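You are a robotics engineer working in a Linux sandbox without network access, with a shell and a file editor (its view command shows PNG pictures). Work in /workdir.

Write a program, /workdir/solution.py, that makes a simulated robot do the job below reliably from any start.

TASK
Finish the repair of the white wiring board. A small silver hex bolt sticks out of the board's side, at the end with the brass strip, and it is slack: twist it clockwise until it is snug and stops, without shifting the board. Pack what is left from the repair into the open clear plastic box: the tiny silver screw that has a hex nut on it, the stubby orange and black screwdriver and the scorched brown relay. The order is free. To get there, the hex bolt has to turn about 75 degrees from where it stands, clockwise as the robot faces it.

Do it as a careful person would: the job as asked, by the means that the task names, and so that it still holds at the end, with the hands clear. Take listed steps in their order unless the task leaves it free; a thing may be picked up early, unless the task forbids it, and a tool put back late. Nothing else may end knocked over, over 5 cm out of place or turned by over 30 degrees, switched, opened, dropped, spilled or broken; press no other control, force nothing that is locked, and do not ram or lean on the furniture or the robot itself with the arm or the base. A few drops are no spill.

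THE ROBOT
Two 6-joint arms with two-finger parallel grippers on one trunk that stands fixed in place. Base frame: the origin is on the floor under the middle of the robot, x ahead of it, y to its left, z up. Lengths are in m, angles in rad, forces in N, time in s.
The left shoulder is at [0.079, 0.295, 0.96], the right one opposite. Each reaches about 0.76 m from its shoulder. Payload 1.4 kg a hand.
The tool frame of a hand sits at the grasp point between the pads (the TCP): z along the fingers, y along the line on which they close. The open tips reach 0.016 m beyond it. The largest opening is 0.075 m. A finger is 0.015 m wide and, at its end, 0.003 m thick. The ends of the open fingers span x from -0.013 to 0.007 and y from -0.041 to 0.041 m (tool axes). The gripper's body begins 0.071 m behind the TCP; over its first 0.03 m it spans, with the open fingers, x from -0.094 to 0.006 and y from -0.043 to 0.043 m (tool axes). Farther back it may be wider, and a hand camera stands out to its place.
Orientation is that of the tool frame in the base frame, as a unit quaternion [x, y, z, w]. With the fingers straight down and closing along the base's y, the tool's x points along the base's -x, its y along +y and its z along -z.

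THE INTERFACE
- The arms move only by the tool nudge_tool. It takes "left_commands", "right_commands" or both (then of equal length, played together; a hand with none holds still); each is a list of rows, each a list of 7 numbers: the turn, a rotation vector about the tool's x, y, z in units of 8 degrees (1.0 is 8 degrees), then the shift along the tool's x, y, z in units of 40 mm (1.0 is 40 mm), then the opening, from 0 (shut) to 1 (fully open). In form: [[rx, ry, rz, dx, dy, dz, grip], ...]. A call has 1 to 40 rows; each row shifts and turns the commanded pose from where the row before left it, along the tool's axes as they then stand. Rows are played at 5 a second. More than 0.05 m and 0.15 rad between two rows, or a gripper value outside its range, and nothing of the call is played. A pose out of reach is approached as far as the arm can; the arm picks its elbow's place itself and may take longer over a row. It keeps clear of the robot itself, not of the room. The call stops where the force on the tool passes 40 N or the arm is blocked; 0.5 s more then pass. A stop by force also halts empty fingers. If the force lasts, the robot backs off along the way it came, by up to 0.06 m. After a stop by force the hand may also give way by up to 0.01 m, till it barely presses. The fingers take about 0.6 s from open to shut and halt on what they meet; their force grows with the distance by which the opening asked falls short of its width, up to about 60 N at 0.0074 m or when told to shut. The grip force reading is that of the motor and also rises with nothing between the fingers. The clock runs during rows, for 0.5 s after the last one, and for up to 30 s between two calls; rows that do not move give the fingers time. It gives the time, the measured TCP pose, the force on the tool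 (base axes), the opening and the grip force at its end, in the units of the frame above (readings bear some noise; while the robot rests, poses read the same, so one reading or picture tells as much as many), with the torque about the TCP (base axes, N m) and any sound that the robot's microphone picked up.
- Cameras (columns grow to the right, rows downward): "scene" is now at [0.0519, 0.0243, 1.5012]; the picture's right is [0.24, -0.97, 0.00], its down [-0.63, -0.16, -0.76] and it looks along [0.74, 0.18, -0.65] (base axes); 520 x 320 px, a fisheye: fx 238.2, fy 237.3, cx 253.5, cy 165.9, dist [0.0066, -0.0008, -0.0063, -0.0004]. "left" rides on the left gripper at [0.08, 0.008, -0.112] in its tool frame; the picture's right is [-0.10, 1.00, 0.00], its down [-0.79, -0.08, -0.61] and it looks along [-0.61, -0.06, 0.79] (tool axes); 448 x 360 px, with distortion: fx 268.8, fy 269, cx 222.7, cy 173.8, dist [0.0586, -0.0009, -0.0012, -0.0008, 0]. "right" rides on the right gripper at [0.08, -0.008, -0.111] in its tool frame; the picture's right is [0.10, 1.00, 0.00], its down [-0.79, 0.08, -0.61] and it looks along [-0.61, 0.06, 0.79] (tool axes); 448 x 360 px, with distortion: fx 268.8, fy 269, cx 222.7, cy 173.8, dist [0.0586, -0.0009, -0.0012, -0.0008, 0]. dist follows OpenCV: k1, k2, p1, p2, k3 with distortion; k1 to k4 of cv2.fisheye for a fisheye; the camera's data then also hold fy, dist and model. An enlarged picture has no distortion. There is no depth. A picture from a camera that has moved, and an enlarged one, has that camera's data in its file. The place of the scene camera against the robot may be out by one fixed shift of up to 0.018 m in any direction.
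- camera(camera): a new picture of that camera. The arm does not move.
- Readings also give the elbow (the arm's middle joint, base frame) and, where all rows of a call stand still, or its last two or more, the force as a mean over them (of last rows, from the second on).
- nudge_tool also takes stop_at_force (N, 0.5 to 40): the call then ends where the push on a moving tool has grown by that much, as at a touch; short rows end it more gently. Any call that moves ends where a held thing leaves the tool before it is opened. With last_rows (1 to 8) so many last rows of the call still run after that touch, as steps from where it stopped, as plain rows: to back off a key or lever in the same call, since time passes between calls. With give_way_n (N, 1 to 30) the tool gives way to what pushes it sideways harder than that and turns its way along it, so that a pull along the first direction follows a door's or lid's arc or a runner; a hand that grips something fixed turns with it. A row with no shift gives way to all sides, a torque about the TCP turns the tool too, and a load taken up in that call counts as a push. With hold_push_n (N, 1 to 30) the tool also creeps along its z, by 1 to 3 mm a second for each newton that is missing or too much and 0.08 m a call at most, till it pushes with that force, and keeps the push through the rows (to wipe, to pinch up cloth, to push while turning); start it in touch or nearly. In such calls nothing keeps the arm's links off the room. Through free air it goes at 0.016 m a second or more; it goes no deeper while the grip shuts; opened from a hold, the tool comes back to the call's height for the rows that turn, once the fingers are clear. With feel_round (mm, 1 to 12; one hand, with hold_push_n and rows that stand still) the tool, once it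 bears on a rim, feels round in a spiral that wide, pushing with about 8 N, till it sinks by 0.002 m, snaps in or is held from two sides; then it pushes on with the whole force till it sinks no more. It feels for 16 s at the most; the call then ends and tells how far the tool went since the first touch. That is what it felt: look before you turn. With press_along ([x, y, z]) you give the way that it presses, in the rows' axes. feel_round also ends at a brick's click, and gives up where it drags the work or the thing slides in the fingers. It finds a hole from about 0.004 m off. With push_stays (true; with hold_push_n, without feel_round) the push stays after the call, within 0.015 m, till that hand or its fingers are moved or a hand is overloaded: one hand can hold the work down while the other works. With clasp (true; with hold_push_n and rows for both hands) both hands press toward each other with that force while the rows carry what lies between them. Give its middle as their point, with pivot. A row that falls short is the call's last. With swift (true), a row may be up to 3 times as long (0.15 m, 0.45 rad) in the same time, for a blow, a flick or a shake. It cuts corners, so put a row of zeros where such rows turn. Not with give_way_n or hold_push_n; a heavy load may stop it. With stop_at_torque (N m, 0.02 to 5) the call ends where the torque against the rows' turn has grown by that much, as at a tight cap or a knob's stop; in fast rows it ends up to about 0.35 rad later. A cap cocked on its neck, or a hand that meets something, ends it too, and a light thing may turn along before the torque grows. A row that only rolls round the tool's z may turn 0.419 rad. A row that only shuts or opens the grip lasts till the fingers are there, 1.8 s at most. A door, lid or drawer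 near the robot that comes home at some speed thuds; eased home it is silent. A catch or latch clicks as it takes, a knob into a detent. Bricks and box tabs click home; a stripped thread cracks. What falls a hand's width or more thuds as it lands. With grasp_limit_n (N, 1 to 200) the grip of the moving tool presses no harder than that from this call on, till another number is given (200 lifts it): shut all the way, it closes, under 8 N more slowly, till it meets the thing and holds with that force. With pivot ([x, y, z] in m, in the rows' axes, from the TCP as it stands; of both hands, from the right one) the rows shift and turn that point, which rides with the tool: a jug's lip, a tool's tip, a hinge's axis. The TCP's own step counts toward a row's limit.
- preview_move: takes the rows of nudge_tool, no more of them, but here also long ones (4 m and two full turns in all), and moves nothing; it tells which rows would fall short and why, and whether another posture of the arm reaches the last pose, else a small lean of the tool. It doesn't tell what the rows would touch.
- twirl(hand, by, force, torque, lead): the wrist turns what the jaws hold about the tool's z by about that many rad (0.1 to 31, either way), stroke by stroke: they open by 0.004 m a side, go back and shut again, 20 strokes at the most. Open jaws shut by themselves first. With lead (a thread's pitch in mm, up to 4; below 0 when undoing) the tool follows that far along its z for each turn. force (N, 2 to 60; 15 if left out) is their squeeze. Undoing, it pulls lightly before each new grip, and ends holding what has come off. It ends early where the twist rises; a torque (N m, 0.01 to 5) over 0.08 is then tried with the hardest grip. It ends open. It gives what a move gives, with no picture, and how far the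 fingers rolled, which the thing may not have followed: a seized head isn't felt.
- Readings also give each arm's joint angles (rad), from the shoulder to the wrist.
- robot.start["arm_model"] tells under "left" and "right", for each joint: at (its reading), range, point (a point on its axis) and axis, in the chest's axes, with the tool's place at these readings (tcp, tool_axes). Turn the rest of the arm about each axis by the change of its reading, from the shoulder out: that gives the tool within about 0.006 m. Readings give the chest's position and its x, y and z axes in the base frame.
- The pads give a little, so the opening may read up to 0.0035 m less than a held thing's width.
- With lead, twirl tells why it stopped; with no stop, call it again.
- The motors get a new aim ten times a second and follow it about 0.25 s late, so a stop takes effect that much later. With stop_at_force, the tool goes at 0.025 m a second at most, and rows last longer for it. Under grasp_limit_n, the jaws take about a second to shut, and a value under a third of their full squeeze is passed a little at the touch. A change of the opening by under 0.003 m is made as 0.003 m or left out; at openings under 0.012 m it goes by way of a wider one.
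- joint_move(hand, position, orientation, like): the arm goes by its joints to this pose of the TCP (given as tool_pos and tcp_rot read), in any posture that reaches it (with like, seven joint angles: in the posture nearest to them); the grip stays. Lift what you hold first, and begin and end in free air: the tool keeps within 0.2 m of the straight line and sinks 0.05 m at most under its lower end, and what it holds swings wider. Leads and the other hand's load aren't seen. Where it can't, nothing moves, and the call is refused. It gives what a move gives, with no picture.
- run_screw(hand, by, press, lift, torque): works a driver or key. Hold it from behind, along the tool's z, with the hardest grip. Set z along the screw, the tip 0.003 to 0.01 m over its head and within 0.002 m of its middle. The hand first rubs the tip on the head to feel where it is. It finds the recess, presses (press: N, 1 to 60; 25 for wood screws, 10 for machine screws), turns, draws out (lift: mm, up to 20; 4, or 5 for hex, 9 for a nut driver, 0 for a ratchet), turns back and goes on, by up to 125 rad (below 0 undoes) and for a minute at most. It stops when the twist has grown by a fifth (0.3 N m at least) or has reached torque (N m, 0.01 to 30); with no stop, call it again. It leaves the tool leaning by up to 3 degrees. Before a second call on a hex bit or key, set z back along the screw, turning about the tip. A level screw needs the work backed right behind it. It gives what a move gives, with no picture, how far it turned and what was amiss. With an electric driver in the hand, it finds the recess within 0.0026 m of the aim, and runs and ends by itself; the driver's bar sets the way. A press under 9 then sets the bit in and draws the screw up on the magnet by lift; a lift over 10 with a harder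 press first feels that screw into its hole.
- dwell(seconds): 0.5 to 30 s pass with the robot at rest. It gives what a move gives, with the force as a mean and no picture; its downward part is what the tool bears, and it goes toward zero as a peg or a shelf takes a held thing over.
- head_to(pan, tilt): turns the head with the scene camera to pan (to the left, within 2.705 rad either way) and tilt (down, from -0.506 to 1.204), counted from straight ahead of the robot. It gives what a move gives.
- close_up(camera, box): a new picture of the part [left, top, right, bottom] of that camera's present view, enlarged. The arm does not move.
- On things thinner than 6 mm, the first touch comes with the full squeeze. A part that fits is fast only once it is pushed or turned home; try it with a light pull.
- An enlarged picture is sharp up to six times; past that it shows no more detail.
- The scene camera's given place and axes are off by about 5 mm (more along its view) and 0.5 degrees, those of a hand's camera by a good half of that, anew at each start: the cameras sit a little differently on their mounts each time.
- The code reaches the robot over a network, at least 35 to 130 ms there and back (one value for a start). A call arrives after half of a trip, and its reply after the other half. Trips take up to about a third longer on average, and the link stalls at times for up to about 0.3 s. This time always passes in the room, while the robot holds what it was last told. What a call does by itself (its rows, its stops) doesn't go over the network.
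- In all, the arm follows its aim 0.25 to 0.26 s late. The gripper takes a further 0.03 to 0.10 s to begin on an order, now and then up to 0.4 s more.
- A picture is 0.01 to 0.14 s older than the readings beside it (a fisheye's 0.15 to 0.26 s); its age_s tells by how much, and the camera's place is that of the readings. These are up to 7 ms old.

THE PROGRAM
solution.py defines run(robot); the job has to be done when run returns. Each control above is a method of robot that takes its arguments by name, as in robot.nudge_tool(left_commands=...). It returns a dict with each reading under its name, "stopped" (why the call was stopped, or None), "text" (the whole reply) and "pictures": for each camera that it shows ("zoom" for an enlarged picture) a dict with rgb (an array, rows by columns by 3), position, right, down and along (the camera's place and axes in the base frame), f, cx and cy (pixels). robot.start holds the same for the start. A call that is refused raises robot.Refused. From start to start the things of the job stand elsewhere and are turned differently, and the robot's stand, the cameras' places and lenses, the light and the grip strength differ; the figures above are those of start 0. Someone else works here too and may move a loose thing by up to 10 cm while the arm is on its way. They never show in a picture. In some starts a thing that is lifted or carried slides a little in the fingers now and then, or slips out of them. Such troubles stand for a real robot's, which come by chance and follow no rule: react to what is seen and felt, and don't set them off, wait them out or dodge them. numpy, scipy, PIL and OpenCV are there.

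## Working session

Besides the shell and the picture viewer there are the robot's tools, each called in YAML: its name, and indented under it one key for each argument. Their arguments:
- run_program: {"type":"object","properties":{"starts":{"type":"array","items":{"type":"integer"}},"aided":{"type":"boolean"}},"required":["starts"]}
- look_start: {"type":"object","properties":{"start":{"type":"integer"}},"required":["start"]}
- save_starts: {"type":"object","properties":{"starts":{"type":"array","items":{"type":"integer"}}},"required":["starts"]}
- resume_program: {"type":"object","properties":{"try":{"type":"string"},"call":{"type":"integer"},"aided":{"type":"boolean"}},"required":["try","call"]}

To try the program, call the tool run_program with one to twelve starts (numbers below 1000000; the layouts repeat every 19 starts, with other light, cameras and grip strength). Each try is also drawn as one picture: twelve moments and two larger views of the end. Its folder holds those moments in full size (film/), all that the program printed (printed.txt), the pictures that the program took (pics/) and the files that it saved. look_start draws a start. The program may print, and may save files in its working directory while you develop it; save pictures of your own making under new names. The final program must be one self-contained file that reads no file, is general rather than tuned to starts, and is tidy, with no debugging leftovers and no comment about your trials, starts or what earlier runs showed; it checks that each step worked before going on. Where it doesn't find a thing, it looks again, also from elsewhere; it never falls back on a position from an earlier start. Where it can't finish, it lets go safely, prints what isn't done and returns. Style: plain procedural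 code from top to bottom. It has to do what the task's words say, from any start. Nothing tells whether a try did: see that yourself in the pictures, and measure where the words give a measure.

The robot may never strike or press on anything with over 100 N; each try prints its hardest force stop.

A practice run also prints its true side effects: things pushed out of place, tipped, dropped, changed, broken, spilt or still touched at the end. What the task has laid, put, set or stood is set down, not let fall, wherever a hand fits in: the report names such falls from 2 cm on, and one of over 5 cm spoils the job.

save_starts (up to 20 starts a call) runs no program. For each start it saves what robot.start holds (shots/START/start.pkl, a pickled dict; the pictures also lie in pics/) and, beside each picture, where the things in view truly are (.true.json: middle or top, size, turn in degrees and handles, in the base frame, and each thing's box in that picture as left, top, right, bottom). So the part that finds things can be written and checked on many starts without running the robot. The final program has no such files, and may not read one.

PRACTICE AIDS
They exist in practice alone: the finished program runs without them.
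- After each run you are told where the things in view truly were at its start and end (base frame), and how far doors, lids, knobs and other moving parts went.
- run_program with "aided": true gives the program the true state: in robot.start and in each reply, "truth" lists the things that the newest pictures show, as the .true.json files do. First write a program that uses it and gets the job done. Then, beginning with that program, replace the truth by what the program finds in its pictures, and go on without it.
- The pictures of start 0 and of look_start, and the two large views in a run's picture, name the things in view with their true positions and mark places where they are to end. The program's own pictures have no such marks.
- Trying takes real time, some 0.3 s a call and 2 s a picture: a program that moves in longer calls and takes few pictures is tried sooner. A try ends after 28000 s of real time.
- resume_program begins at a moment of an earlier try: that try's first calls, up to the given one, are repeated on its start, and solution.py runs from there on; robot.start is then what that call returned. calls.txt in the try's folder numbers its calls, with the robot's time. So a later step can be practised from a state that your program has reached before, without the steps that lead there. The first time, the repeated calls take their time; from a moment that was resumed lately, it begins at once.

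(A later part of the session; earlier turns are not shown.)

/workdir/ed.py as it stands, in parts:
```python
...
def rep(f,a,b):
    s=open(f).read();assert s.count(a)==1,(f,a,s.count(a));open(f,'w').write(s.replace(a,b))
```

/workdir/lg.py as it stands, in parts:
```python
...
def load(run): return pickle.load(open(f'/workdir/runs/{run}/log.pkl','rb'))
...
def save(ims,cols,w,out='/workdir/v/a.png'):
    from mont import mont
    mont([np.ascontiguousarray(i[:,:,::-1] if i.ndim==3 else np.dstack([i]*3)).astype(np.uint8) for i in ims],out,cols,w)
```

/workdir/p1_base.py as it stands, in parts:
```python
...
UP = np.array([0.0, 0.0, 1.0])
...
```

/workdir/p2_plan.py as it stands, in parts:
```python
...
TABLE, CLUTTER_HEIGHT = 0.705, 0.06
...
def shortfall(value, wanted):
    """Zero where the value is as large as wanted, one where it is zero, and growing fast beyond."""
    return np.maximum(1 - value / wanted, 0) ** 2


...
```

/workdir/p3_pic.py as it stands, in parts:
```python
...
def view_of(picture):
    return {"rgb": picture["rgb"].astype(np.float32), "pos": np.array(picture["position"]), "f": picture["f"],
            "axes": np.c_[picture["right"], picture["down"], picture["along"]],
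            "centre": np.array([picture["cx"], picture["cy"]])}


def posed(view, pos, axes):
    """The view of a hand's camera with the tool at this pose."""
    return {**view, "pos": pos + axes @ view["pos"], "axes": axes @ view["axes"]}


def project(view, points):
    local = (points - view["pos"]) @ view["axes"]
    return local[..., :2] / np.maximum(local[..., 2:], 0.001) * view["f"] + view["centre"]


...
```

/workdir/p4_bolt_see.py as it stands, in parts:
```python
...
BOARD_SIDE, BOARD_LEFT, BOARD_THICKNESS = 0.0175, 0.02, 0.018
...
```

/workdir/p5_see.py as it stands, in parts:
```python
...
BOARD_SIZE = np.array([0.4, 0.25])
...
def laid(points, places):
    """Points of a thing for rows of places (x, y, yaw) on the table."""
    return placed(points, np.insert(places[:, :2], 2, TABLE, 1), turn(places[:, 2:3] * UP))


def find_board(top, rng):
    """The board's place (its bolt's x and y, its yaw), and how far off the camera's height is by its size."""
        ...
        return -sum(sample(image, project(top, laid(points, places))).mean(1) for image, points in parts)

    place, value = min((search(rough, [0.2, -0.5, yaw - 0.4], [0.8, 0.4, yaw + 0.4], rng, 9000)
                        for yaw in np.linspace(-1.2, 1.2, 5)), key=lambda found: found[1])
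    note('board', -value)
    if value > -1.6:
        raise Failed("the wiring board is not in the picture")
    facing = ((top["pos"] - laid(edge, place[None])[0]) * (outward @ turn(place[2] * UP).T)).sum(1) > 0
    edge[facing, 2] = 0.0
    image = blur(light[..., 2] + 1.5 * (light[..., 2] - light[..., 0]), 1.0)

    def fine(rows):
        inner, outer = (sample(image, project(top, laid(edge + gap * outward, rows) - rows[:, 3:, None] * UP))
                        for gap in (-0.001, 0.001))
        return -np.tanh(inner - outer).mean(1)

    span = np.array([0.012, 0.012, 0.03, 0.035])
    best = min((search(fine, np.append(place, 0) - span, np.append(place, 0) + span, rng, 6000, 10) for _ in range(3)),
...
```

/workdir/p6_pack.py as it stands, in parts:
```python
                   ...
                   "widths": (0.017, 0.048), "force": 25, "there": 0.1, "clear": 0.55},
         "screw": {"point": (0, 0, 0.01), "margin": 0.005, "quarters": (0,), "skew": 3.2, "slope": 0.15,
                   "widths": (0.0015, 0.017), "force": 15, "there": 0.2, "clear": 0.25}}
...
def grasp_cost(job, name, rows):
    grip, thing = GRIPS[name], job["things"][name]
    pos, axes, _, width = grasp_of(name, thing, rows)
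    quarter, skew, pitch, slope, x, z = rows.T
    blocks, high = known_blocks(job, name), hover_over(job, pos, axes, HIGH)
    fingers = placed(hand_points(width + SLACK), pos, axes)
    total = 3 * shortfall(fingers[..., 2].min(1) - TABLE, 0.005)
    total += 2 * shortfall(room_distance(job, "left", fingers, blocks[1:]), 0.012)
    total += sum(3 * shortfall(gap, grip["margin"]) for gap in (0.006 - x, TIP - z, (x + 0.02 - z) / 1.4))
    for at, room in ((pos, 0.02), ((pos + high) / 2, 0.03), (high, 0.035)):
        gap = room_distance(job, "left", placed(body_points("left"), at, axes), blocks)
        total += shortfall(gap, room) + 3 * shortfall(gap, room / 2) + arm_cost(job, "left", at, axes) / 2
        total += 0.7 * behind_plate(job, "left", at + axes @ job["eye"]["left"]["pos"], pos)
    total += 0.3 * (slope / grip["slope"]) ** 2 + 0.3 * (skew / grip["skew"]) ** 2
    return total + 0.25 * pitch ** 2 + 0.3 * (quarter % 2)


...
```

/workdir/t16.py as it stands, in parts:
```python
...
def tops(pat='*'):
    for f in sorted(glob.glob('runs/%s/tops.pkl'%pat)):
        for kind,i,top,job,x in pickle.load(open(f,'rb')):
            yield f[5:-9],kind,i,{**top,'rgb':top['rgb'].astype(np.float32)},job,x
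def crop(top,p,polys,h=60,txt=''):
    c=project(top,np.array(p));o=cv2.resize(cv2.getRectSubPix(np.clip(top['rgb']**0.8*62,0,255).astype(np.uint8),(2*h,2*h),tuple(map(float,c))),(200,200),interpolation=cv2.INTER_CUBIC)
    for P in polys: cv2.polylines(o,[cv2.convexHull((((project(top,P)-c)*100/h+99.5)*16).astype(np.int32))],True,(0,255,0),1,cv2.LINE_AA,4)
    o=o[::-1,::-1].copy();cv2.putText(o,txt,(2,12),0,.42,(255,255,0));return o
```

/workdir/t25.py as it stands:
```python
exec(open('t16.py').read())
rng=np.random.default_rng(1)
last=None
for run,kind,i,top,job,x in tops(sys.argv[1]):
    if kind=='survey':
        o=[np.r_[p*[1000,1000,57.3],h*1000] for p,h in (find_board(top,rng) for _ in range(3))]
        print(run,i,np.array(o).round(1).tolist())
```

View /workdir/runs/016_start12/film.png

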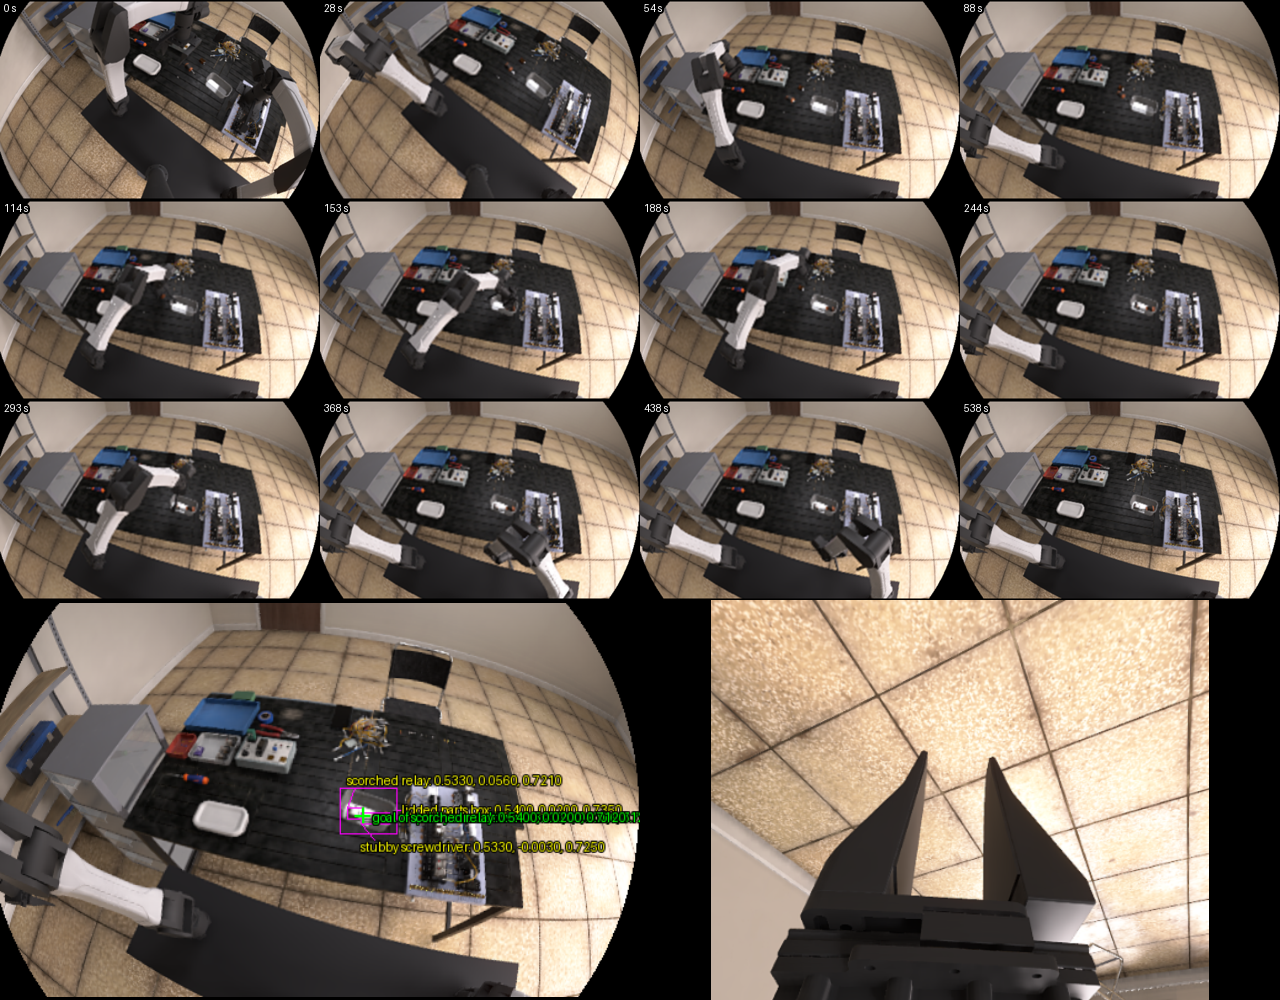

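```bash
cd /workdir && cat t16.py show.py lg.py && python3 t25.py 016_start12 | tail -3 && python3 -c "
import cv2,numpy as np
a=cv2.imread('runs/016_start12/survey161.jpg');b=cv2.imread('runs/016_start12/survey249.jpg')
print(a.shape)
c=np.hstack([a[250:900,600:1250],b[250:900,600:1250]]);cv2.imwrite('v/a.png',c)"
```

```text
import pickle,sys,glob,time
def note(*a): pass
exec(''.join(open(f).read() for f in ('p1_base.py','p2_plan.py','p3_pic.py','p4_bolt_see.py','p5_see.py','p5b_things.py','p6_pack.py')))
np.set_printoptions(precision=2,suppress=True,linewidth=200)
from lg import save
def tops(pat='*'):
    for f in sorted(glob.glob('runs/%s/tops.pkl'%pat)):
        for kind,i,top,job,x in pickle.load(open(f,'rb')):
            yield f[5:-9],kind,i,{**top,'rgb':top['rgb'].astype(np.float32)},job,x
def crop(top,p,polys,h=60,txt=''):
    c=project(top,np.array(p));o=cv2.resize(cv2.getRectSubPix(np.clip(top['rgb']**0.8*62,0,255).astype(np.uint8),(2*h,2*h),tuple(map(float,c))),(200,200),interpolation=cv2.INTER_CUBIC)
    for P in polys: cv2.polylines(o,[cv2.convexHull((((project(top,P)-c)*100/h+99.5)*16).astype(np.int32))],True,(0,255,0),1,cv2.LINE_AA,4)
    o=o[::-1,::-1].copy();cv2.putText(o,txt,(2,12),0,.42,(255,255,0));return o
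import sys,pickle,numpy as np
from scipy.spatial.transform import Rotation as Ro
np.set_printoptions(precision=3,suppress=True,linewidth=200)
def show(run,pat='',lo=0,hi=9999):
  L=pickle.load(open(f'/workdir/runs/{run}/log.pkl','rb'))
  for i,(t,n,kw,r,s) in enumerate(L):
    if pat in t and lo<=i<=hi and n=='nudge_tool':
        h='left' if 'left_commands' in kw else 'right'
        A=Ro.from_quat(r[h+'_tcp_rot']).as_matrix()@np.diag([-1,1,-1]);e=Ro.from_matrix(A).as_euler('ZXY',degrees=True)*[1,1,-1]
        print(i,t[:12],h[0],len(kw[h+'_commands']),np.array(r[h+'_tool_pos']),e.round(0),r[h+'_force'],r[h+'_grip_width'],(r['stopped'] or '')[:110],[str(v)[:90] for k,v in r.items() if 'reach' in k or 'sound' in k] or '')
if __name__=='__main__': show(sys.argv[1],*sys.argv[2:3],*map(int,sys.argv[3:]))
import pickle,numpy as np,cv2
np.set_printoptions(precision=4,suppress=True,linewidth=200)
def load(run): return pickle.load(open(f'/workdir/runs/{run}/log.pkl','rb'))
def pics(L,tag,kind=None):
    return [(list(r['pictures'].values())[0],s) for t,n,kw,r,s in L if t.startswith(tag) and n in('camera','close_up') and (kind is None or n==kind)]
def truth(L,n,upto=None):
    for e in L[:upto][::-1]:
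        for t in e[3].get('truth',[]):
            if t['name']==n: return t
def save(ims,cols,w,out='/workdir/v/a.png'):
    from mont import mont
    mont([np.ascontiguousarray(i[:,:,::-1] if i.ndim==3 else np.dstack([i]*3)).astype(np.uint8) for i in ims],out,cols,w)
016_start12 151 [[312.8, -180.5, 4.5, 0.5], [312.7, -180.5, 4.5, 0.5], [312.7, -180.5, 4.5, 0.4]]
016_start12 160 [[312.7, -180.5, 4.5, 0.4], [312.7, -180.5, 4.5, 0.4], [312.6, -180.4, 4.5, 0.3]]
016_start12 248 [[299.9, -174.1, 4.6, -13.1], [299.6, -174.0, 4.6, -13.5], [299.6, -174.0, 4.6, -13.5]]
(1050, 1500, 3)
```

View /workdir/v/a.png

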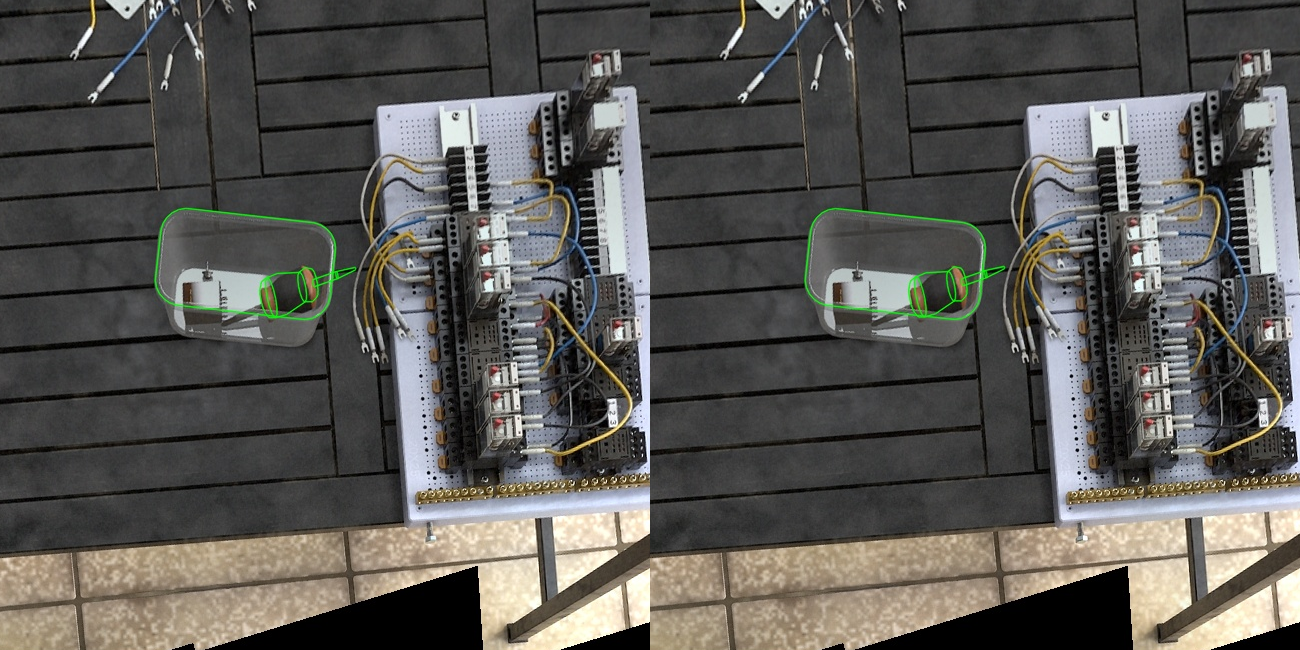

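```bash
cd /workdir && cat > t31.py <<'EOF'
exec(open('t16.py').read())
rng=np.random.default_rng(1)
ims=[]
T=[t for t in tops('016_start12') if t[1]=='survey']
top=T[-1][3]
near, left = BOARD_SIDE, BOARD_LEFT
far, right = near + BOARD_SIZE[0], left - BOARD_SIZE[1]
C=np.array([[near, left], [near, right], [far, right], [far, left]])
for p,h in (([312.7,-180.5,4.5],0.4),([299.6,-174,4.6],-13.5)):
    p=np.array(p)/[1000,1000,57.3]
    P=[laid(np.insert(C,2,z,1),p[None])[0]-h/1000*UP for z in (0,.018)]
    for k in range(4): ims.append(crop(top,P[1][k],P,h=30))
save(ims,4,330)
EOF
python3 t31.py; python3 show.py 016_start7 '' 90 112; cat runs/016_start7/printed.txt | head -70
```

```text
90  l 2 [-0.078  0.599  0.989] [112.   3.  -0.] [3.0, -4.0, -2.7] 0.0552  
91  l 40 [0.263 0.368 0.813] [-44.   4.   2.] [2.7, 1.1, 1.1] 0.0552  
92  l 6 [0.251 0.35  0.807] [-51.   3.   1.] [0.6, -0.1, 0.1] 0.0552  
94  l 13 [0.247 0.366 0.76 ] [-52.  -0.  -3.] [-0.4, -0.1, 1.8] 0.0552  
96  l 2 [0.248 0.366 0.759] [-52.   0.  -3.] [0.8, -1.5, 0.9] 0.0304  
97  l 5 [0.244 0.369 0.749] [-51.   1.  -1.] [0.6, 0.2, 2.9] 0.0304  
98  l 7 [0.24  0.368 0.724] [-51.   0.  -0.] [-1.4, -0.8, 1.0] 0.0304  
99  l 5 [0.246 0.37  0.726] [-51.   1.   0.] [1.3, -0.7, -2.6] 0.0304  
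100  l 2 [0.25  0.372 0.729] [-50.   2.   0.] [0.2, -0.2, 0.2] 0.0044 stopped in row 1 (left hand): the force on the tool passed its limit at 40 N (the readings are from after the  
101  l 9 [0.244 0.369 0.804] [-51.   1.  -0.] [-0.5, 0.1, -2.5] 0.0044  
103  l 36 [0.281 0.417 0.82 ] [-35.   8.   4.] [0.0, 0.7, 0.2] 0.0 stopped in row 6 (left hand): the held thing left the tool; the commanded pose is now the measured one 
105  l 34 [-0.084  0.611  0.989] [112.   1.  -1.] [1.1, -5.1, -2.4] 0.0  
survey 3.82 [345  72  44] box [380 388 148] 0.59
things screwdriver [305 546 236] 0.74 relay [376 558 301] 0.79 screw [255 351   0] 0.78
grasp plan screwdriver [  2  -1 -11   0  -2   8] 0.29
locate [68 68 68] [14 -9  0] [-1 -3  3]
 saw 0.73 [-1  0 -1]
locate [85 86 86] [ 14 -10   0] [-1 -3  3]
 saw 0.81 [0 1 0]
  at [ 1.   1.2 -0.3] [ 0. -0. -0.] [-1.2, -0.7, 1.8] 0.052 #32
grip 35.2
release plan [ -37   -2    3 -186   23    4] 0.26
locate [63 63 63] [ 10 -14   0] [-3 -3  2]
 saw 0.55 [ 0  0 -1]
release plan [ -37   -2    3 -186   23    5] 0.26 0.26
locate [85 85 85] [ 10 -14   2] [-2 -2  2]
 saw 0.39 [ 0 -1  1]
  at [ 2.8 -0.   0.4] [ 0. -1.  0.] [-0.1, -0.3, 5.2] 0.0336 #46
  at [ 1.2  0.5 -4.8] [ 0. -0.  0.] [-0.1, -0.9, 1.5] 0.0424 #48
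survey 3.82 [345  72  44] box [385 384 145] 0.63
things screwdriver [425 369 137] 0.66 relay [376 558 298] 0.78 screw [255 351   0] 0.74
grasp plan relay [ 0  0 13  0 -2 11] 0.14
locate [76 76 76] [ 10 -12   0] [-2 -2  3]
 saw 0.77 [0 1 2]
locate [80 80 80] [  9 -12   1] [-2 -3  3]
 saw 0.67 [-2  2  2]
  at [ 0.5  0.6 -0.2] [ 0. -0. -0.] [0.0, -0.5, 1.4] 0.0464 #67
grip 27.2
release plan [ 27   8   3 -90   0   0] 0.12
locate [74 74 74] [ 1  0 -2] [-1 -3  3]
 saw 0.36 [-13  13   3]
 saw 0.6 [ 5  2 10]
release plan [ 27   8   3 -90   0   0] 0.12 0.12
locate [81 80 80] [ 1 -1  1] [-2 -3  2]
 saw 0.52 [ 1  0 -1]
  at [0.7 0.5 3.8] [ 0. -0.  0.] [-2.1, 0.3, 9.0] 0.0272 #78
  at [ 1.5  1.  -1.7] [ 0. -0. -0.] [0.0, -1.1, 2.9] 0.0364 #80
survey 3.82 [345  72  44] box [384 384 145] 0.64
things screwdriver [425 368 137] 0.67 screw [255 351   0] 0.74
grasp plan screw [  0 -49   1   0   1  11] 0.26
locate [72 72 72] [  5 -11   2] [-3 -2  3]
 saw 0.72 [-3  5  0]
locate [98 98 98] [  7 -12   1] [-1  0  2]
 saw 0.47 [-1  2  0]
  at [2.4 0.7 0.9] [-0. -1.  0.] [1.3, -0.7, -2.6] 0.0304 #100
Trying again, as the left hand was stopped: stopped in row 1 (left hand): the force on the tool passed its limit at 40 N (the readings are from after the stop); the commanded pose is now the measured one
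Trying again, as the left hand was stopped: stopped in row 6 (left hand): the held thing left the tool; the commanded pose is now the measured one
survey 3.82 [345  72  44] box [384 384 145] 0.64
things screwdriver [425 369 138] 0.67 screw [255 311   0] 1.03
grasp plan screw [  0 -57   2   0   1  11] 0.66
locate [88 88 88] [  8 -16   1] [-2 -2  3]
 saw 0.93 [0 4 0]
locate [97 96 97] [  9 -16   1] [-2 -2  3]
 saw 0.79 [-1  1  0]
  at [-1.5  0.6 -0.6] [ 0.  0. -0.] [0.1, 0.1, 0.5] 0.028 #123
grip 8.8
release plan [  54    0    7 -181    6   -3] 0.23
locate [94 94 94] [ 10 -15   1] [-2 -2  3]
 saw 0.84 [-1  1  4]
 saw 0.54 [ 8 -2  2]
 saw 0.68 [  8  -5 175]
release plan [  54   -8    3 -181    5    7] 0.07 0.17
locate [83 83 83] [ 11 -17   1] [-2 -3  2]
 saw 0.44 [2 0 0]
  at [-1.7  0.1 -0.9] [0. 0. 0.] [-0.9, -0.5, 1.9] 0.0088 #133
  at [-1.7  0.4 -1.3] [0. 0. 0.] [-2.0, 0.0, 1.0] 0.018 #135
survey 3.82 [345  72  44] box [383 384 145] 0.64
things screwdriver [424 369 136] 0.67
survey 3.82 [345  72  44] box [383 384 146] 0.64
things screwdriver [424 369 136] 0.67
swing plan [ 45 -29   7] 0.0
bolt seen 0.01 [ 7 -1 -4] 0.62
```

View /workdir/v/a.png

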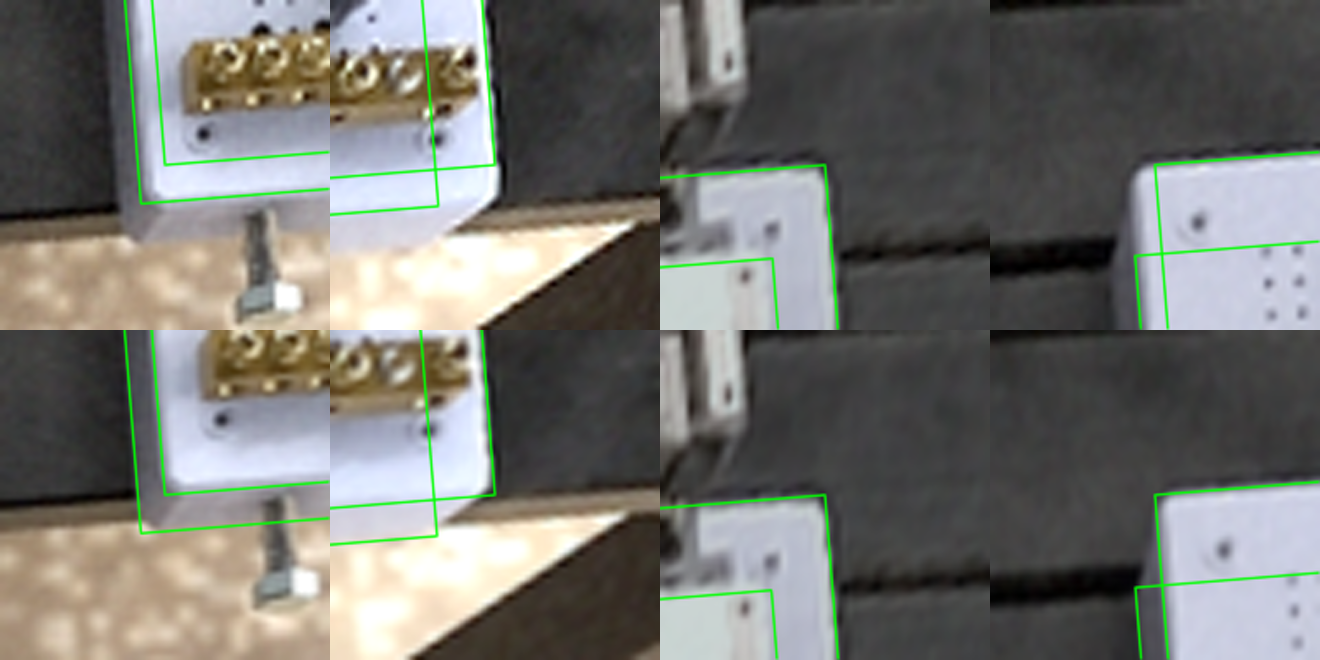

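View /workdir/runs/016_start7/shots.jpg

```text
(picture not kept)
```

```bash
cd /workdir && cat > t32.py <<'EOF'
from lg import *
L=load('016_start7')
for i in (99,100,101,102,103):
    t,n,kw,r,s=L[i]; print(i,n,{k:v for k,v in kw.items() if 'commands' not in k},{k:v for k,v in r.items() if k.startswith('left') or k in('text','time')} if i in (100,) else (r.get('left_grip_width'),r.get('left_grasp_force'),r.get('time')))
ims=[]
for i in (93,95,117,119):
    p=L[i][3]['pictures']['zoom']['rgb'];ims.append(p)
save(ims,2,660)
EOF
python3 t32.py; grep -n -i screw shots/7/pics/*scene.true.json | head; python3 -c "
import json,glob
for f in glob.glob('/workdir/shots/7/pics/*true.json'):
    for t in (lambda d:d if isinstance(d,list) else d.get('things',d))(json.load(open(f))):
        if 'spare' in str(t): print(t)
"; ls runs/016_start7/film
```

```text
99 nudge_tool {} (0.0304, 0.1, 223.2)
100 nudge_tool {'grasp_limit_n': 15} {'text': "time: 225.6\nleft_tool_pos: [0.2496, 0.3721, 0.7294]\nleft_tcp_rot: [0.425, 0.905, 0.017, 0.008]\nleft_force: [0.2, -0.2, 0.2]\nleft_mean force: [-0.19, -0.28, -0.06]\nleft_wrist_torque: [0.0, 0.01, 0.02]\nleft_grip_width: 0.0044\nleft_grasp_force: 16.6\nleft_joint angles: [-0.159, 0.391, 0.0, 2.613, 0.106, 1.59, -1.037]\nleft_elbow: [0.179, 0.3191, 1.2041]\nright_tool_pos: [-0.0753, -0.6002, 0.9911]\nright_tcp_rot: [0.841, 0.542, -0.002, 0.003]\nright_force: [-0.4, 0.5, 0.0]\nright_mean force: [2.41, 3.41, -1.97]\nright_wrist_torque: [0.03, 0.02, 0.02]\nright_grip_width: 0.03\nright_grasp_force: 0.0\nright_joint angles: [-1.997, 0.393, 0.0, 1.309, 1.433, 1.567, 0.0]\nright_elbow: [0.01, -0.4099, 1.2039]\nleft joints allow a turn about the tool's z of: [0.873, -0.175]\nchest position: [-0.0001, -0.0001, 0.9599]\nchest axes: [[1.0, 0.0, 0.0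], [0.0, 1.0, 0.0], [0.0, 0.0, 1.0]]\nhead pan, tilt: [0.302, 0.981]\nstops so far: 1, the hardest at 40 N\nstopped in row 1 (left hand): the force on the tool passed its limit at 40 N (the readings are from after the stop); the commanded pose is now the measured one", 'time': 225.6, 'left_tool_pos': [0.2496, 0.3721, 0.7294], 'left_tcp_rot': [0.425, 0.905, 0.017, 0.008], 'left_force': [0.2, -0.2, 0.2], 'left_mean force': [-0.19, -0.28, -0.06], 'left_wrist_torque': [0.0, 0.01, 0.02], 'left_grip_width': 0.0044, 'left_grasp_force': 16.6, 'left_joint angles': [-0.159, 0.391, 0.0, 2.613, 0.106, 1.59, -1.037], 'left_elbow': [0.179, 0.3191, 1.2041], "left joints allow a turn about the tool's z of": [0.873, -0.175]}
101 nudge_tool {} (0.0044, 16.5, 228.0)
102 dwell {'seconds': 1.5} (0.0044, 16.4, 230.1)
103 nudge_tool {} (0.0, 40.6, 232.2)
1:{"time_s": 0.0, "things": [{"name": "hex bolt", "centre": [0.334, 0.091, 0.714], "moves": "turns", "axis": [-0.71, -0.7, 0.0], "pivot": [0.341, 0.098, 0.714], "now": 75.0, "shut_open": [0.0, 1800.0]}, {"name": "spare screw with nut", "centre": [0.245, 0.367, 0.712], "size": [0.01, 0.01, 0.014], "yaw": -176.0, "tilt": 1, "foot_top_z": [0.705, 0.719]}, {"name": "lidded parts box", "centre": [0.369, 0.403, 0.735], "size": [0.162, 0.09, 0.061], "yaw": -32.0, "tilt": 0, "foot_top_z": [0.705, 0.766], "box": [281, 98, 327, 126]}, {"name": "stubby screwdriver", "centre": [0.279, 0.541, 0.721], "size": [0.095, 0.036, 0.033], "yaw": -123.0, "tilt": 0, "foot_top_z": [0.705, 0.738], "handles": [[0.293, 0.563, 0.721]], "box": [259, 88, 268, 110]}, {"name": "scorched relay", "centre": [0.366, 0.571, 0.716], "size": [0.022, 0.028, 0.042], "yaw": 113.0, "tilt": 90, "foot_top_z": [0.705, 0.726], "box": [271, 80, 284, 91]}, {"name": "plug-in relay", "centre":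 [0.416, 0.097, 0.767], "size": [0.022, 0.028, 0.042], "yaw": -136.0, "tilt": 0, "foot_top_z": [0.746, 0.788]}, {"name": "plug-in relay", "centre": [0.433, 0.113, 0.767], "size": [0.022, 0.028, 0.042], "yaw": -136.0, "tilt": 0, "foot_top_z": [0.746, 0.788]}, {"name": "ninth front relay base", "centre": [0.416, 0.097, 0.739], "moves": "slides", "axis": [-0.71, -0.7, 0.0], "now": 0.0, "shut_open": [0.0, 0.0], "box": [350, 169, 372, 183]}, {"name": "yellow wire length", "centre": [0.457, 0.04, 0.757], "moves": "turns", "axis": [0.5, 0.86, 0.0], "pivot": [0.47, 0.03, 0.765], "now": 0.0, "shut_open": [0.0, 110.0]}, {"name": "plug-in relay", "centre": [0.449, 0.13, 0.767], "size": [0.022, 0.028, 0.042], "yaw": -136.0, "tilt": 0, "foot_top_z": [0.746, 0.788], "box": [361, 154, 373, 164]}, {"name": "yellow wire length", "centre": [0.442, 0.064, 0.744], "moves": "turns", "axis": [1.0, -0.03, 0.0], "pivot": [0.451, 0.052, 0.746], "now": -0.0, "shut_open": [0.0, 110.0]}, {"name": "eighth front relay base", "centre": [0.432, 0.113, 0.739], "moves": "slides", "axis": [-0.71, -0.7, 0.0], "now": 0.0, "shut_open": [0.0, 0.0], "box": [351, 163, 373, 174]}, {"name": "yellow wire length", "centre": [0.487, 0.023, 0.767], "moves": "turns", "axis": [-0.17, 0.99, 0.0], "pivot": [0.504, 0.02, 0.769], "now": 0.0, "shut_open": [0.0, 110.0]}, {"name": "black wire length", "centre": [0.459, 0.081, 0.744], "moves": "turns", "axis": [0.9, 0.43, 0.0], "pivot": [0.469, 0.069, 0.745], "now": -0.1, "shut_open": [0.0, 110.0]}, {"name": "black wire length", "centre": [0.473, 0.056, 0.753], "moves": "turns", "axis": [0.75, 0.66, 0.0], "pivot": [0.479, 0.044, 0.759], "now": -0.0, "shut_open": [0.0, 110.0]}, {"name": "black wire length", "centre": [0.456, 0.062, 0.734], "moves": "turns", "axis": [0.34, 0.94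, 0.0], "pivot": [0.468, 0.052, 0.736], "now": 0.0, "shut_open": [0.0, 110.0]}]}
{'name': 'spare screw with nut', 'centre': [0.245, 0.367, 0.712], 'size': [0.01, 0.01, 0.014], 'yaw': -176.0, 'tilt': 1, 'foot_top_z': [0.705, 0.719]}
{'name': 'spare screw with nut', 'centre': [0.245, 0.367, 0.712], 'size': [0.01, 0.01, 0.014], 'yaw': -176.0, 'tilt': 1, 'foot_top_z': [0.705, 0.719]}
{'name': 'spare screw with nut', 'centre': [0.245, 0.367, 0.712], 'size': [0.01, 0.01, 0.014], 'yaw': -176.0, 'tilt': 1, 'foot_top_z': [0.705, 0.719], 'box': [225, -12, 235, 0]}
00_0s.png
01_28s.png
02_53s.png
03_78s.png
04_101s.png
05_141s.png
06_171s.png
07_220s.png
08_284s.png
09_360s.png
10_426s.png
11_510s.png
```

View /workdir/v/a.png

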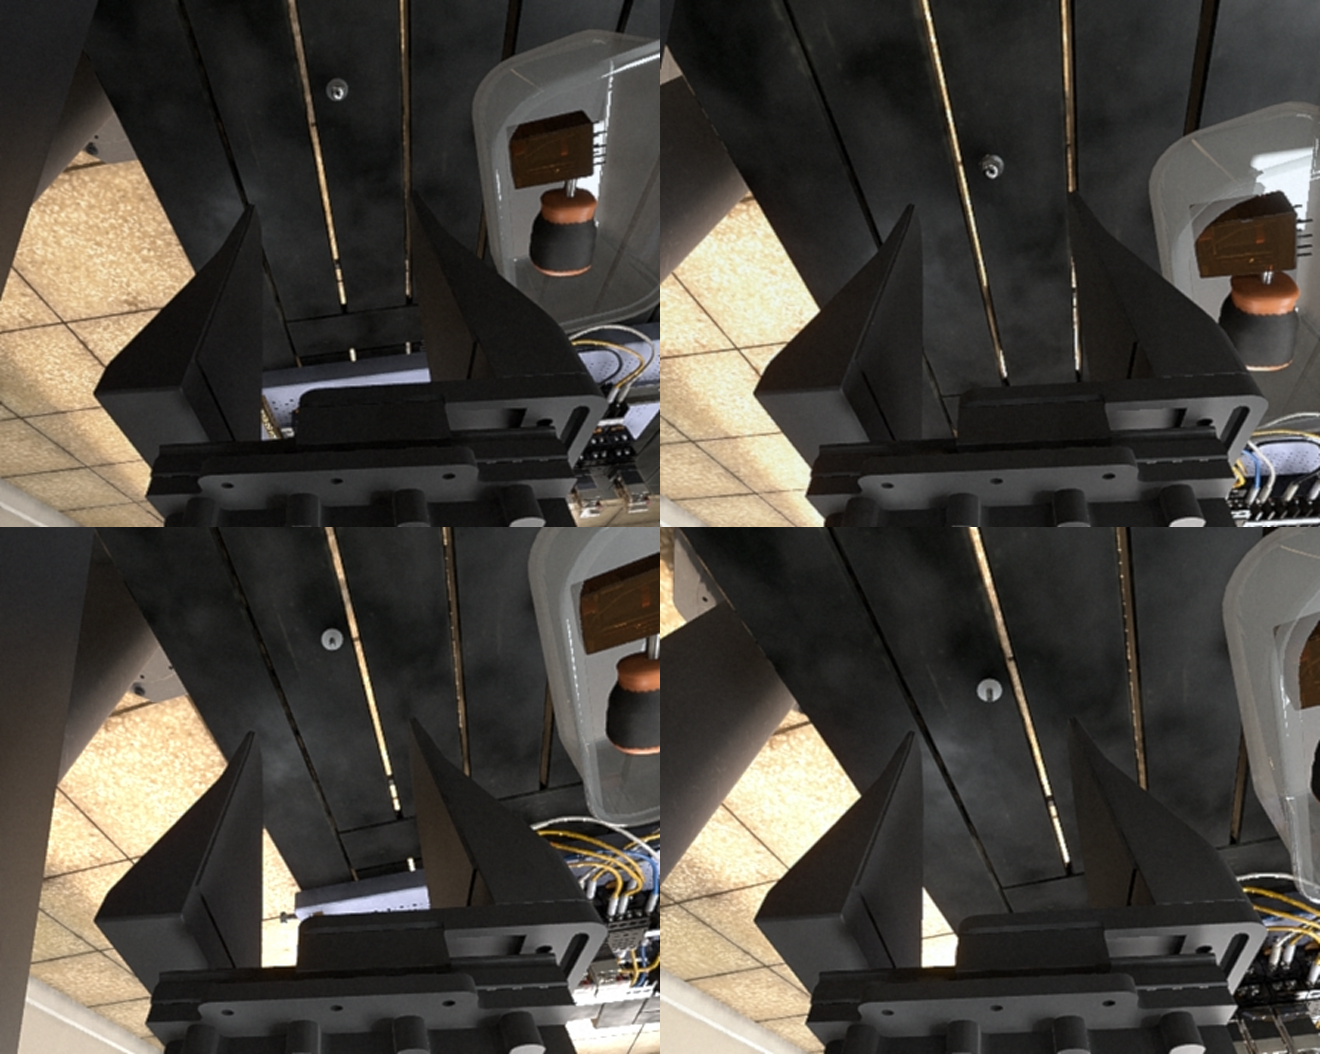

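```bash
cd /workdir && cat > t33.py <<'EOF'
exec(open('t16.py').read())
from lg import load
ims=[]
import itertools
for run,g in itertools.groupby(tops('01[346]*'),key=lambda t:t[0]):
    L=None
    for run,kind,i,top,job,x in g:
        if kind=='sight' and x[0] is not None and len(x[0])==1 and len(x[0][0][0])==28 and x[1] is not None:
            L=L or load(run)
            st=L[i][4];pos=np.array(st['left_tool_pos']);ax=Rotation.from_quat(st['left_tcp_rot']).as_matrix()
            sh,tw=job['error']['left'];eye=posed(job['eye']['left'],pos+sh,ax@tw)
            v=view_of(L[i][3]['pictures']['zoom']);v={**v,'pos':eye['pos'],'axes':eye['axes']}
            c=project(v,np.r_[x[1][:2],TABLE+.008])
            if np.linalg.norm(np.r_[x[1][:2],TABLE]-v['pos'])>0.225: continue
            o=cv2.resize(cv2.getRectSubPix(v['rgb'].astype(np.uint8),(40,40),tuple(map(float,c))),(200,200),interpolation=cv2.INTER_CUBIC)
            o=np.clip(o*1.3,0,255).astype(np.uint8)
            g=[e[3]['left_grip_width'] for e in L[i:i+12] if e[2].get('grasp_limit_n')]
            cv2.putText(o,run[1:].replace('start','')+' %d %s'%(i,g[:1]),(2,12),0,.42,(255,255,0));ims.append(o)
save(ims,6,220)
EOF
python3 t33.py; python3 - <<'EOF'
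import json,glob
for s in range(19):
    for f in glob.glob('/workdir/shots/%d/pics/*scene.true.json'%s):
        for t in json.load(open(f))['things']:
            if 'spare' in t['name']: print(s,t['size'],t['tilt'],t['foot_top_z'],end=' | ')
EOF
```

```text
0 [0.01, 0.01, 0.014] 1 [0.705, 0.719] | 1 [0.01, 0.01, 0.014] 1 [0.705, 0.719] | 2 [0.01, 0.01, 0.014] 1 [0.705, 0.719] | 3 [0.01, 0.01, 0.014] 1 [0.705, 0.719] | 4 [0.01, 0.01, 0.014] 1 [0.705, 0.719] | 5 [0.01, 0.01, 0.014] 1 [0.705, 0.719] | 6 [0.01, 0.01, 0.014] 1 [0.705, 0.719] | 7 [0.01, 0.01, 0.014] 1 [0.705, 0.719] | 8 [0.01, 0.01, 0.014] 1 [0.705, 0.719] | 11 [0.01, 0.01, 0.014] 1 [0.705, 0.719] | 12 [0.01, 0.01, 0.014] 1 [0.705, 0.719] | 13 [0.01, 0.01, 0.014] 1 [0.705, 0.719] | 16 [0.01, 0.01, 0.014] 1 [0.705, 0.719] | 17 [0.01, 0.01, 0.014] 1 [0.705, 0.719] | 18 [0.01, 0.01, 0.014] 1 [0.705, 0.719] | 
```

View /workdir/v/a.png

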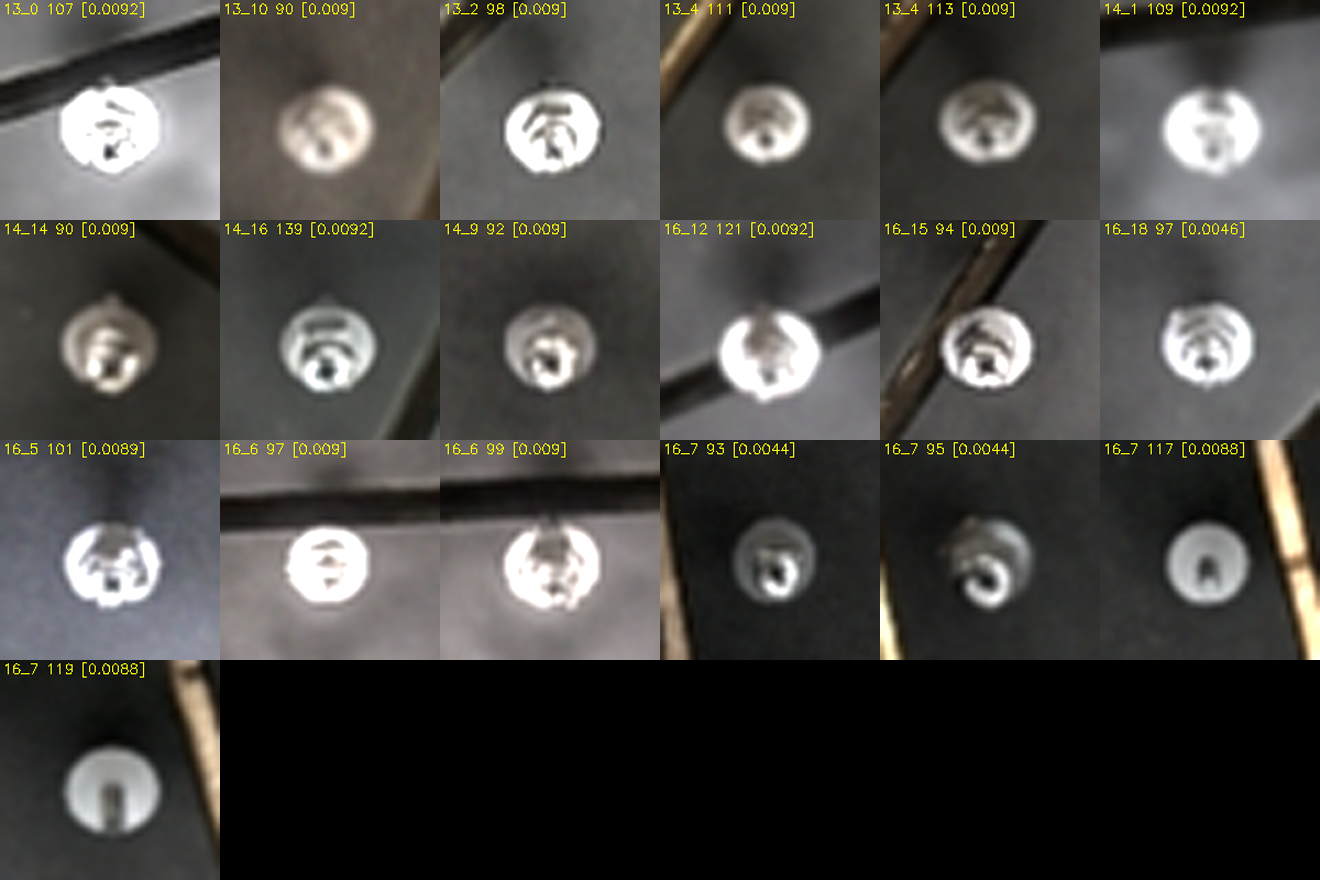

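```bash
cd /workdir && cat ed.py && python3 - <<'EOF'
from ed import *
rep('p5_see.py','''    edge[facing, 2] = 0.0
''','''    edge, outward = np.r_[edge, edge[facing] * [1, 1, 0]], np.r_[outward, outward[facing]]
''')
rep('p6_pack.py','''"screw": {"point": (0, 0, 0.01), "margin": 0.005,''','''"screw": {"point": (0, 0, 0.008), "margin": 0.0055,''')
rep('p6_pack.py','''shortfall(fingers[..., 2].min(1) - TABLE, 0.005)''','''shortfall(fingers[..., 2].min(1) - TABLE, 0.003)''')
EOF
cat > t25.py <<'EOF'
exec(open('t16.py').read())
import itertools,json
rng=np.random.default_rng(1)
for run,g in itertools.groupby(tops(sys.argv[1]),key=lambda t:t[0]):
    S=[t for t in g if t[1]=='survey']
    o=[np.r_[p*[1000,1000,57.3],h*1000] for p,h in (find_board(t[3],rng) for t in (S[0],S[len(S)//2],S[-1]))]
    b=[t['centre'] for f in glob.glob('shots/%d/pics/*.true.json'%(int(run.split('start')[1])%19)) for t in json.load(open(f))['things'] if t['name']=='hex bolt'][:1]
    print(run,np.array(o).round(1).tolist(),'was',(S[0][4]['board'][0][:2]*1000).round(),b)
EOF
time python3 t25.py '01[3456]*'
```

```text
def sub(f,a,b,new):
    s=open(f).read();i=s.index(a);j=s.index(b,i+1) if b else len(s);open(f,'w').write(s[:i]+new+s[j:])
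def rep(f,a,b):
    s=open(f).read();assert s.count(a)==1,(f,a,s.count(a));open(f,'w').write(s.replace(a,b))
013_start0 [[327.2, -147.7, -1.4, -12.8], [327.2, -147.5, -1.4, -12.9], [327.2, -147.7, -1.4, -12.8]] was [ 340. -154.] [[0.332, -0.153, 0.714]]
013_start10 [[336.7, 148.6, 46.7, -0.6], [336.7, 148.5, 46.7, -0.6], [336.8, 148.7, 46.7, -0.4]] was [337. 149.] [[0.343, 0.141, 0.714]]
013_start2 [[315.9, -239.3, -4.7, 0.8], [315.9, -239.3, -4.7, 0.8], [315.8, -239.3, -4.7, 0.7]] was [ 315. -239.] [[0.326, -0.23, 0.714]]
013_start4 [[414.1, 50.8, 40.0, -14.1], [414.0, 50.8, 40.0, -14.3], [414.0, 50.7, 40.0, -14.2]] was [431.  53.] [[0.429, 0.055, 0.714]]
014_start1 [[289.6, -181.0, -3.1, -3.5], [289.7, -181.8, -3.0, -3.0], [289.8, -182.2, -3.0, -2.7]] was [ 291. -184.] [[0.307, -0.17, 0.714]]
014_start14 [[327.3, 170.6, 51.6, -1.1], [327.2, 171.1, 51.5, -0.7], [328.6, 166.8, 52.2, -0.7]] was [329. 170.] [[0.328, 0.18, 0.714]]
014_start16 [[624.0, -237.5, 40.4, -5.9], [623.9, -237.4, 40.4, -5.9], [622.6, -238.4, 40.5, -6.1]] was [ 632. -237.] [[0.639, -0.236, 0.714]]
014_start9 [[337.4, 21.9, 39.1, -11.5], [337.5, 21.9, 39.1, -11.5], [336.9, 20.9, 39.3, -11.8]] was [350.  23.] [[0.341, 0.035, 0.714]]
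015_start11 [[568.6, -333.5, 47.6, -2.3], [568.7, -333.5, 47.5, -2.2], [568.6, -333.2, 47.5, -2.2]] was [ 571. -334.] [[0.589, -0.327, 0.714]]
015_start14 [[327.2, 170.9, 51.6, -1.3], [327.1, 170.8, 51.6, -1.3], [326.7, 171.1, 51.5, -1.3]] was [329. 171.] [[0.328, 0.18, 0.714]]
015_start2 [[316.3, -239.3, -4.8, -0.1], [315.7, -239.4, -4.7, -0.6], [315.8, -239.4, -4.7, -0.5]] was [ 316. -240.] [[0.326, -0.23, 0.714]]
016_start12 [[300.3, -173.6, 4.5, -12.8], [300.4, -173.7, 4.5, -12.6], [300.1, -174.4, 4.6, -12.7]] was [ 313. -181.] [[0.318, -0.166, 0.714]]
016_start15 [[316.2, 110.1, 49.6, -10.8], [316.1, 110.1, 49.6, -10.9], [316.2, 109.8, 49.6, -10.8]] was [327. 114.] [[0.327, 0.113, 0.714]]
016_start18 [[574.3, -210.4, 45.1, 1.0], [574.2, -210.2, 45.1, 1.1], [574.3, -210.2, 45.1, 1.2]] was [ 573. -211.] []
016_start5 [[341.5, -155.7, 0.6, -12.2], [341.8, -155.6, 0.6, -12.1], [341.3, -155.7, 0.6, -12.2]] was [ 354. -163.] [[0.345, -0.166, 0.714]]
016_start6 [[342.2, -211.8, 2.5, 0.6], [342.3, -211.7, 2.5, 0.5], [342.0, -211.8, 2.5, 0.4]] was [ 342. -212.] [[0.353, -0.212, 0.714]]
016_start7 [[334.7, 69.1, 44.0, -8.8], [334.6, 69.2, 44.0, -8.9], [334.3, 69.1, 44.0, -8.9]] was [345.  72.] [[0.334, 0.091, 0.714]]
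real	1m0.136s
user	1m0.492s
sys	0m2.567s
```

```bash
cd /workdir && cat > t34.py <<'EOF'
exec(open('t16.py').read())
import itertools,json
rng=np.random.default_rng(1)
for run,g in itertools.groupby(tops('01[346]*'),key=lambda t:t[0]):
    S=next(t for t in g if t[1]=='survey');top,job=S[3],S[4]
    T={t['name']:np.array(t['centre']) for f in glob.glob('shots/%d/pics/*.true.json'%(int(run.split('start')[1])%19)) for t in json.load(open(f))['things']}
    if 'hex bolt' not in T: continue
    p,h=find_board(top,rng);e=top['pos'];k=(e[2]+h-.72)/(e[2]-.72);o=[]
    for n,m in (('screw','spare screw with nut'),('box','lidded parts box')):
        q=job['box'][0][:2] if n=='box' else job['things'].get(n,{}).get('place',[None])[:2]
        if m in T and q[0] is not None:
            d=np.linalg.norm((T[m]-T['hex bolt'])[:2])
            o.append((n,round(d*1000),round((np.linalg.norm(q-job['board'][0][:2])-d)*1000,1),round((np.linalg.norm(e[:2]+(q-e[:2])*k-p[:2])-d)*1000,1)))
    print(run,round(h*1000,1),*o)
EOF
python3 t34.py
```

```text
013_start0 -12.8 ('screw', 318, np.float64(4.5), np.float64(0.7)) ('box', 249, np.float64(3.4), np.float64(4.0))
013_start10 -0.9 ('box', 287, np.float64(2.1), np.float64(1.9))
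013_start2 0.8 ('screw', 383, np.float64(-0.6), np.float64(-0.6)) ('box', 280, np.float64(4.1), np.float64(3.6))
013_start4 -14.3 ('screw', 424, np.float64(8.6), np.float64(-0.1)) ('box', 291, np.float64(5.8), np.float64(4.3))
014_start1 -2.9 ('screw', 413, np.float64(3.0), np.float64(-0.2)) ('box', 243, np.float64(5.5), np.float64(3.9))
014_start14 -1.3 ('box', 250, np.float64(6.5), np.float64(5.7))
014_start16 -6.2 ('screw', 419, np.float64(3.4), np.float64(1.1)) ('box', 277, np.float64(1.7), np.float64(2.2))
014_start9 -11.5 ('box', 241, np.float64(3.7), np.float64(3.7))
016_start12 -12.4 ('screw', 423, np.float64(7.3), np.float64(-0.7)) ('box', 285, np.float64(5.9), np.float64(4.9))
016_start15 -10.8 ('box', 315, np.float64(4.5), np.float64(3.2))
016_start5 -12.0 ('screw', 392, np.float64(5.5), np.float64(-2.4)) ('box', 323, np.float64(5.4), np.float64(2.1))
016_start6 0.6 ('screw', 398, np.float64(-3.7), np.float64(-3.6)) ('box', 292, np.float64(1.8), np.float64(1.7))
016_start7 -8.8 ('screw', 290, np.float64(3.2), np.float64(0.1)) ('box', 314, np.float64(3.9), np.float64(3.3))
```

```bash
cd /workdir && sed -n 97,103p runs/016_start7/calls.txt | cut -c1-200 && cat > solution.py <<'EOF'
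def run(robot):
    def shot():
        robot.close_up(camera="left", box=[176, 100, 276, 180])
    shot()
    for w in (0.02, 0.015, 0.012, 0.0):
        r = robot.nudge_tool(left_commands=[[0, 0, 0, 0, 0, 0, w / 0.075]] * 2, grasp_limit_n=15)
        print(w, r["left_tool_pos"], r["left_force"], r["left_grip_width"], r["stopped"])
        shot()
    r = robot.nudge_tool(left_commands=[[0, 0, 0, 0, 0, -0.2, 0]] * 3)
    print(r["left_tool_pos"], r["left_force"], r["left_grip_width"], r["stopped"])
    shot()
EOF
```

```text
97 219.6 s nudge_tool
98 221.6 s nudge_tool
99 223.2 s nudge_tool
100 225.6 s nudge_tool
101 228.0 s nudge_tool
102 230.1 s dwell
103 232.2 s nudge_tool
```

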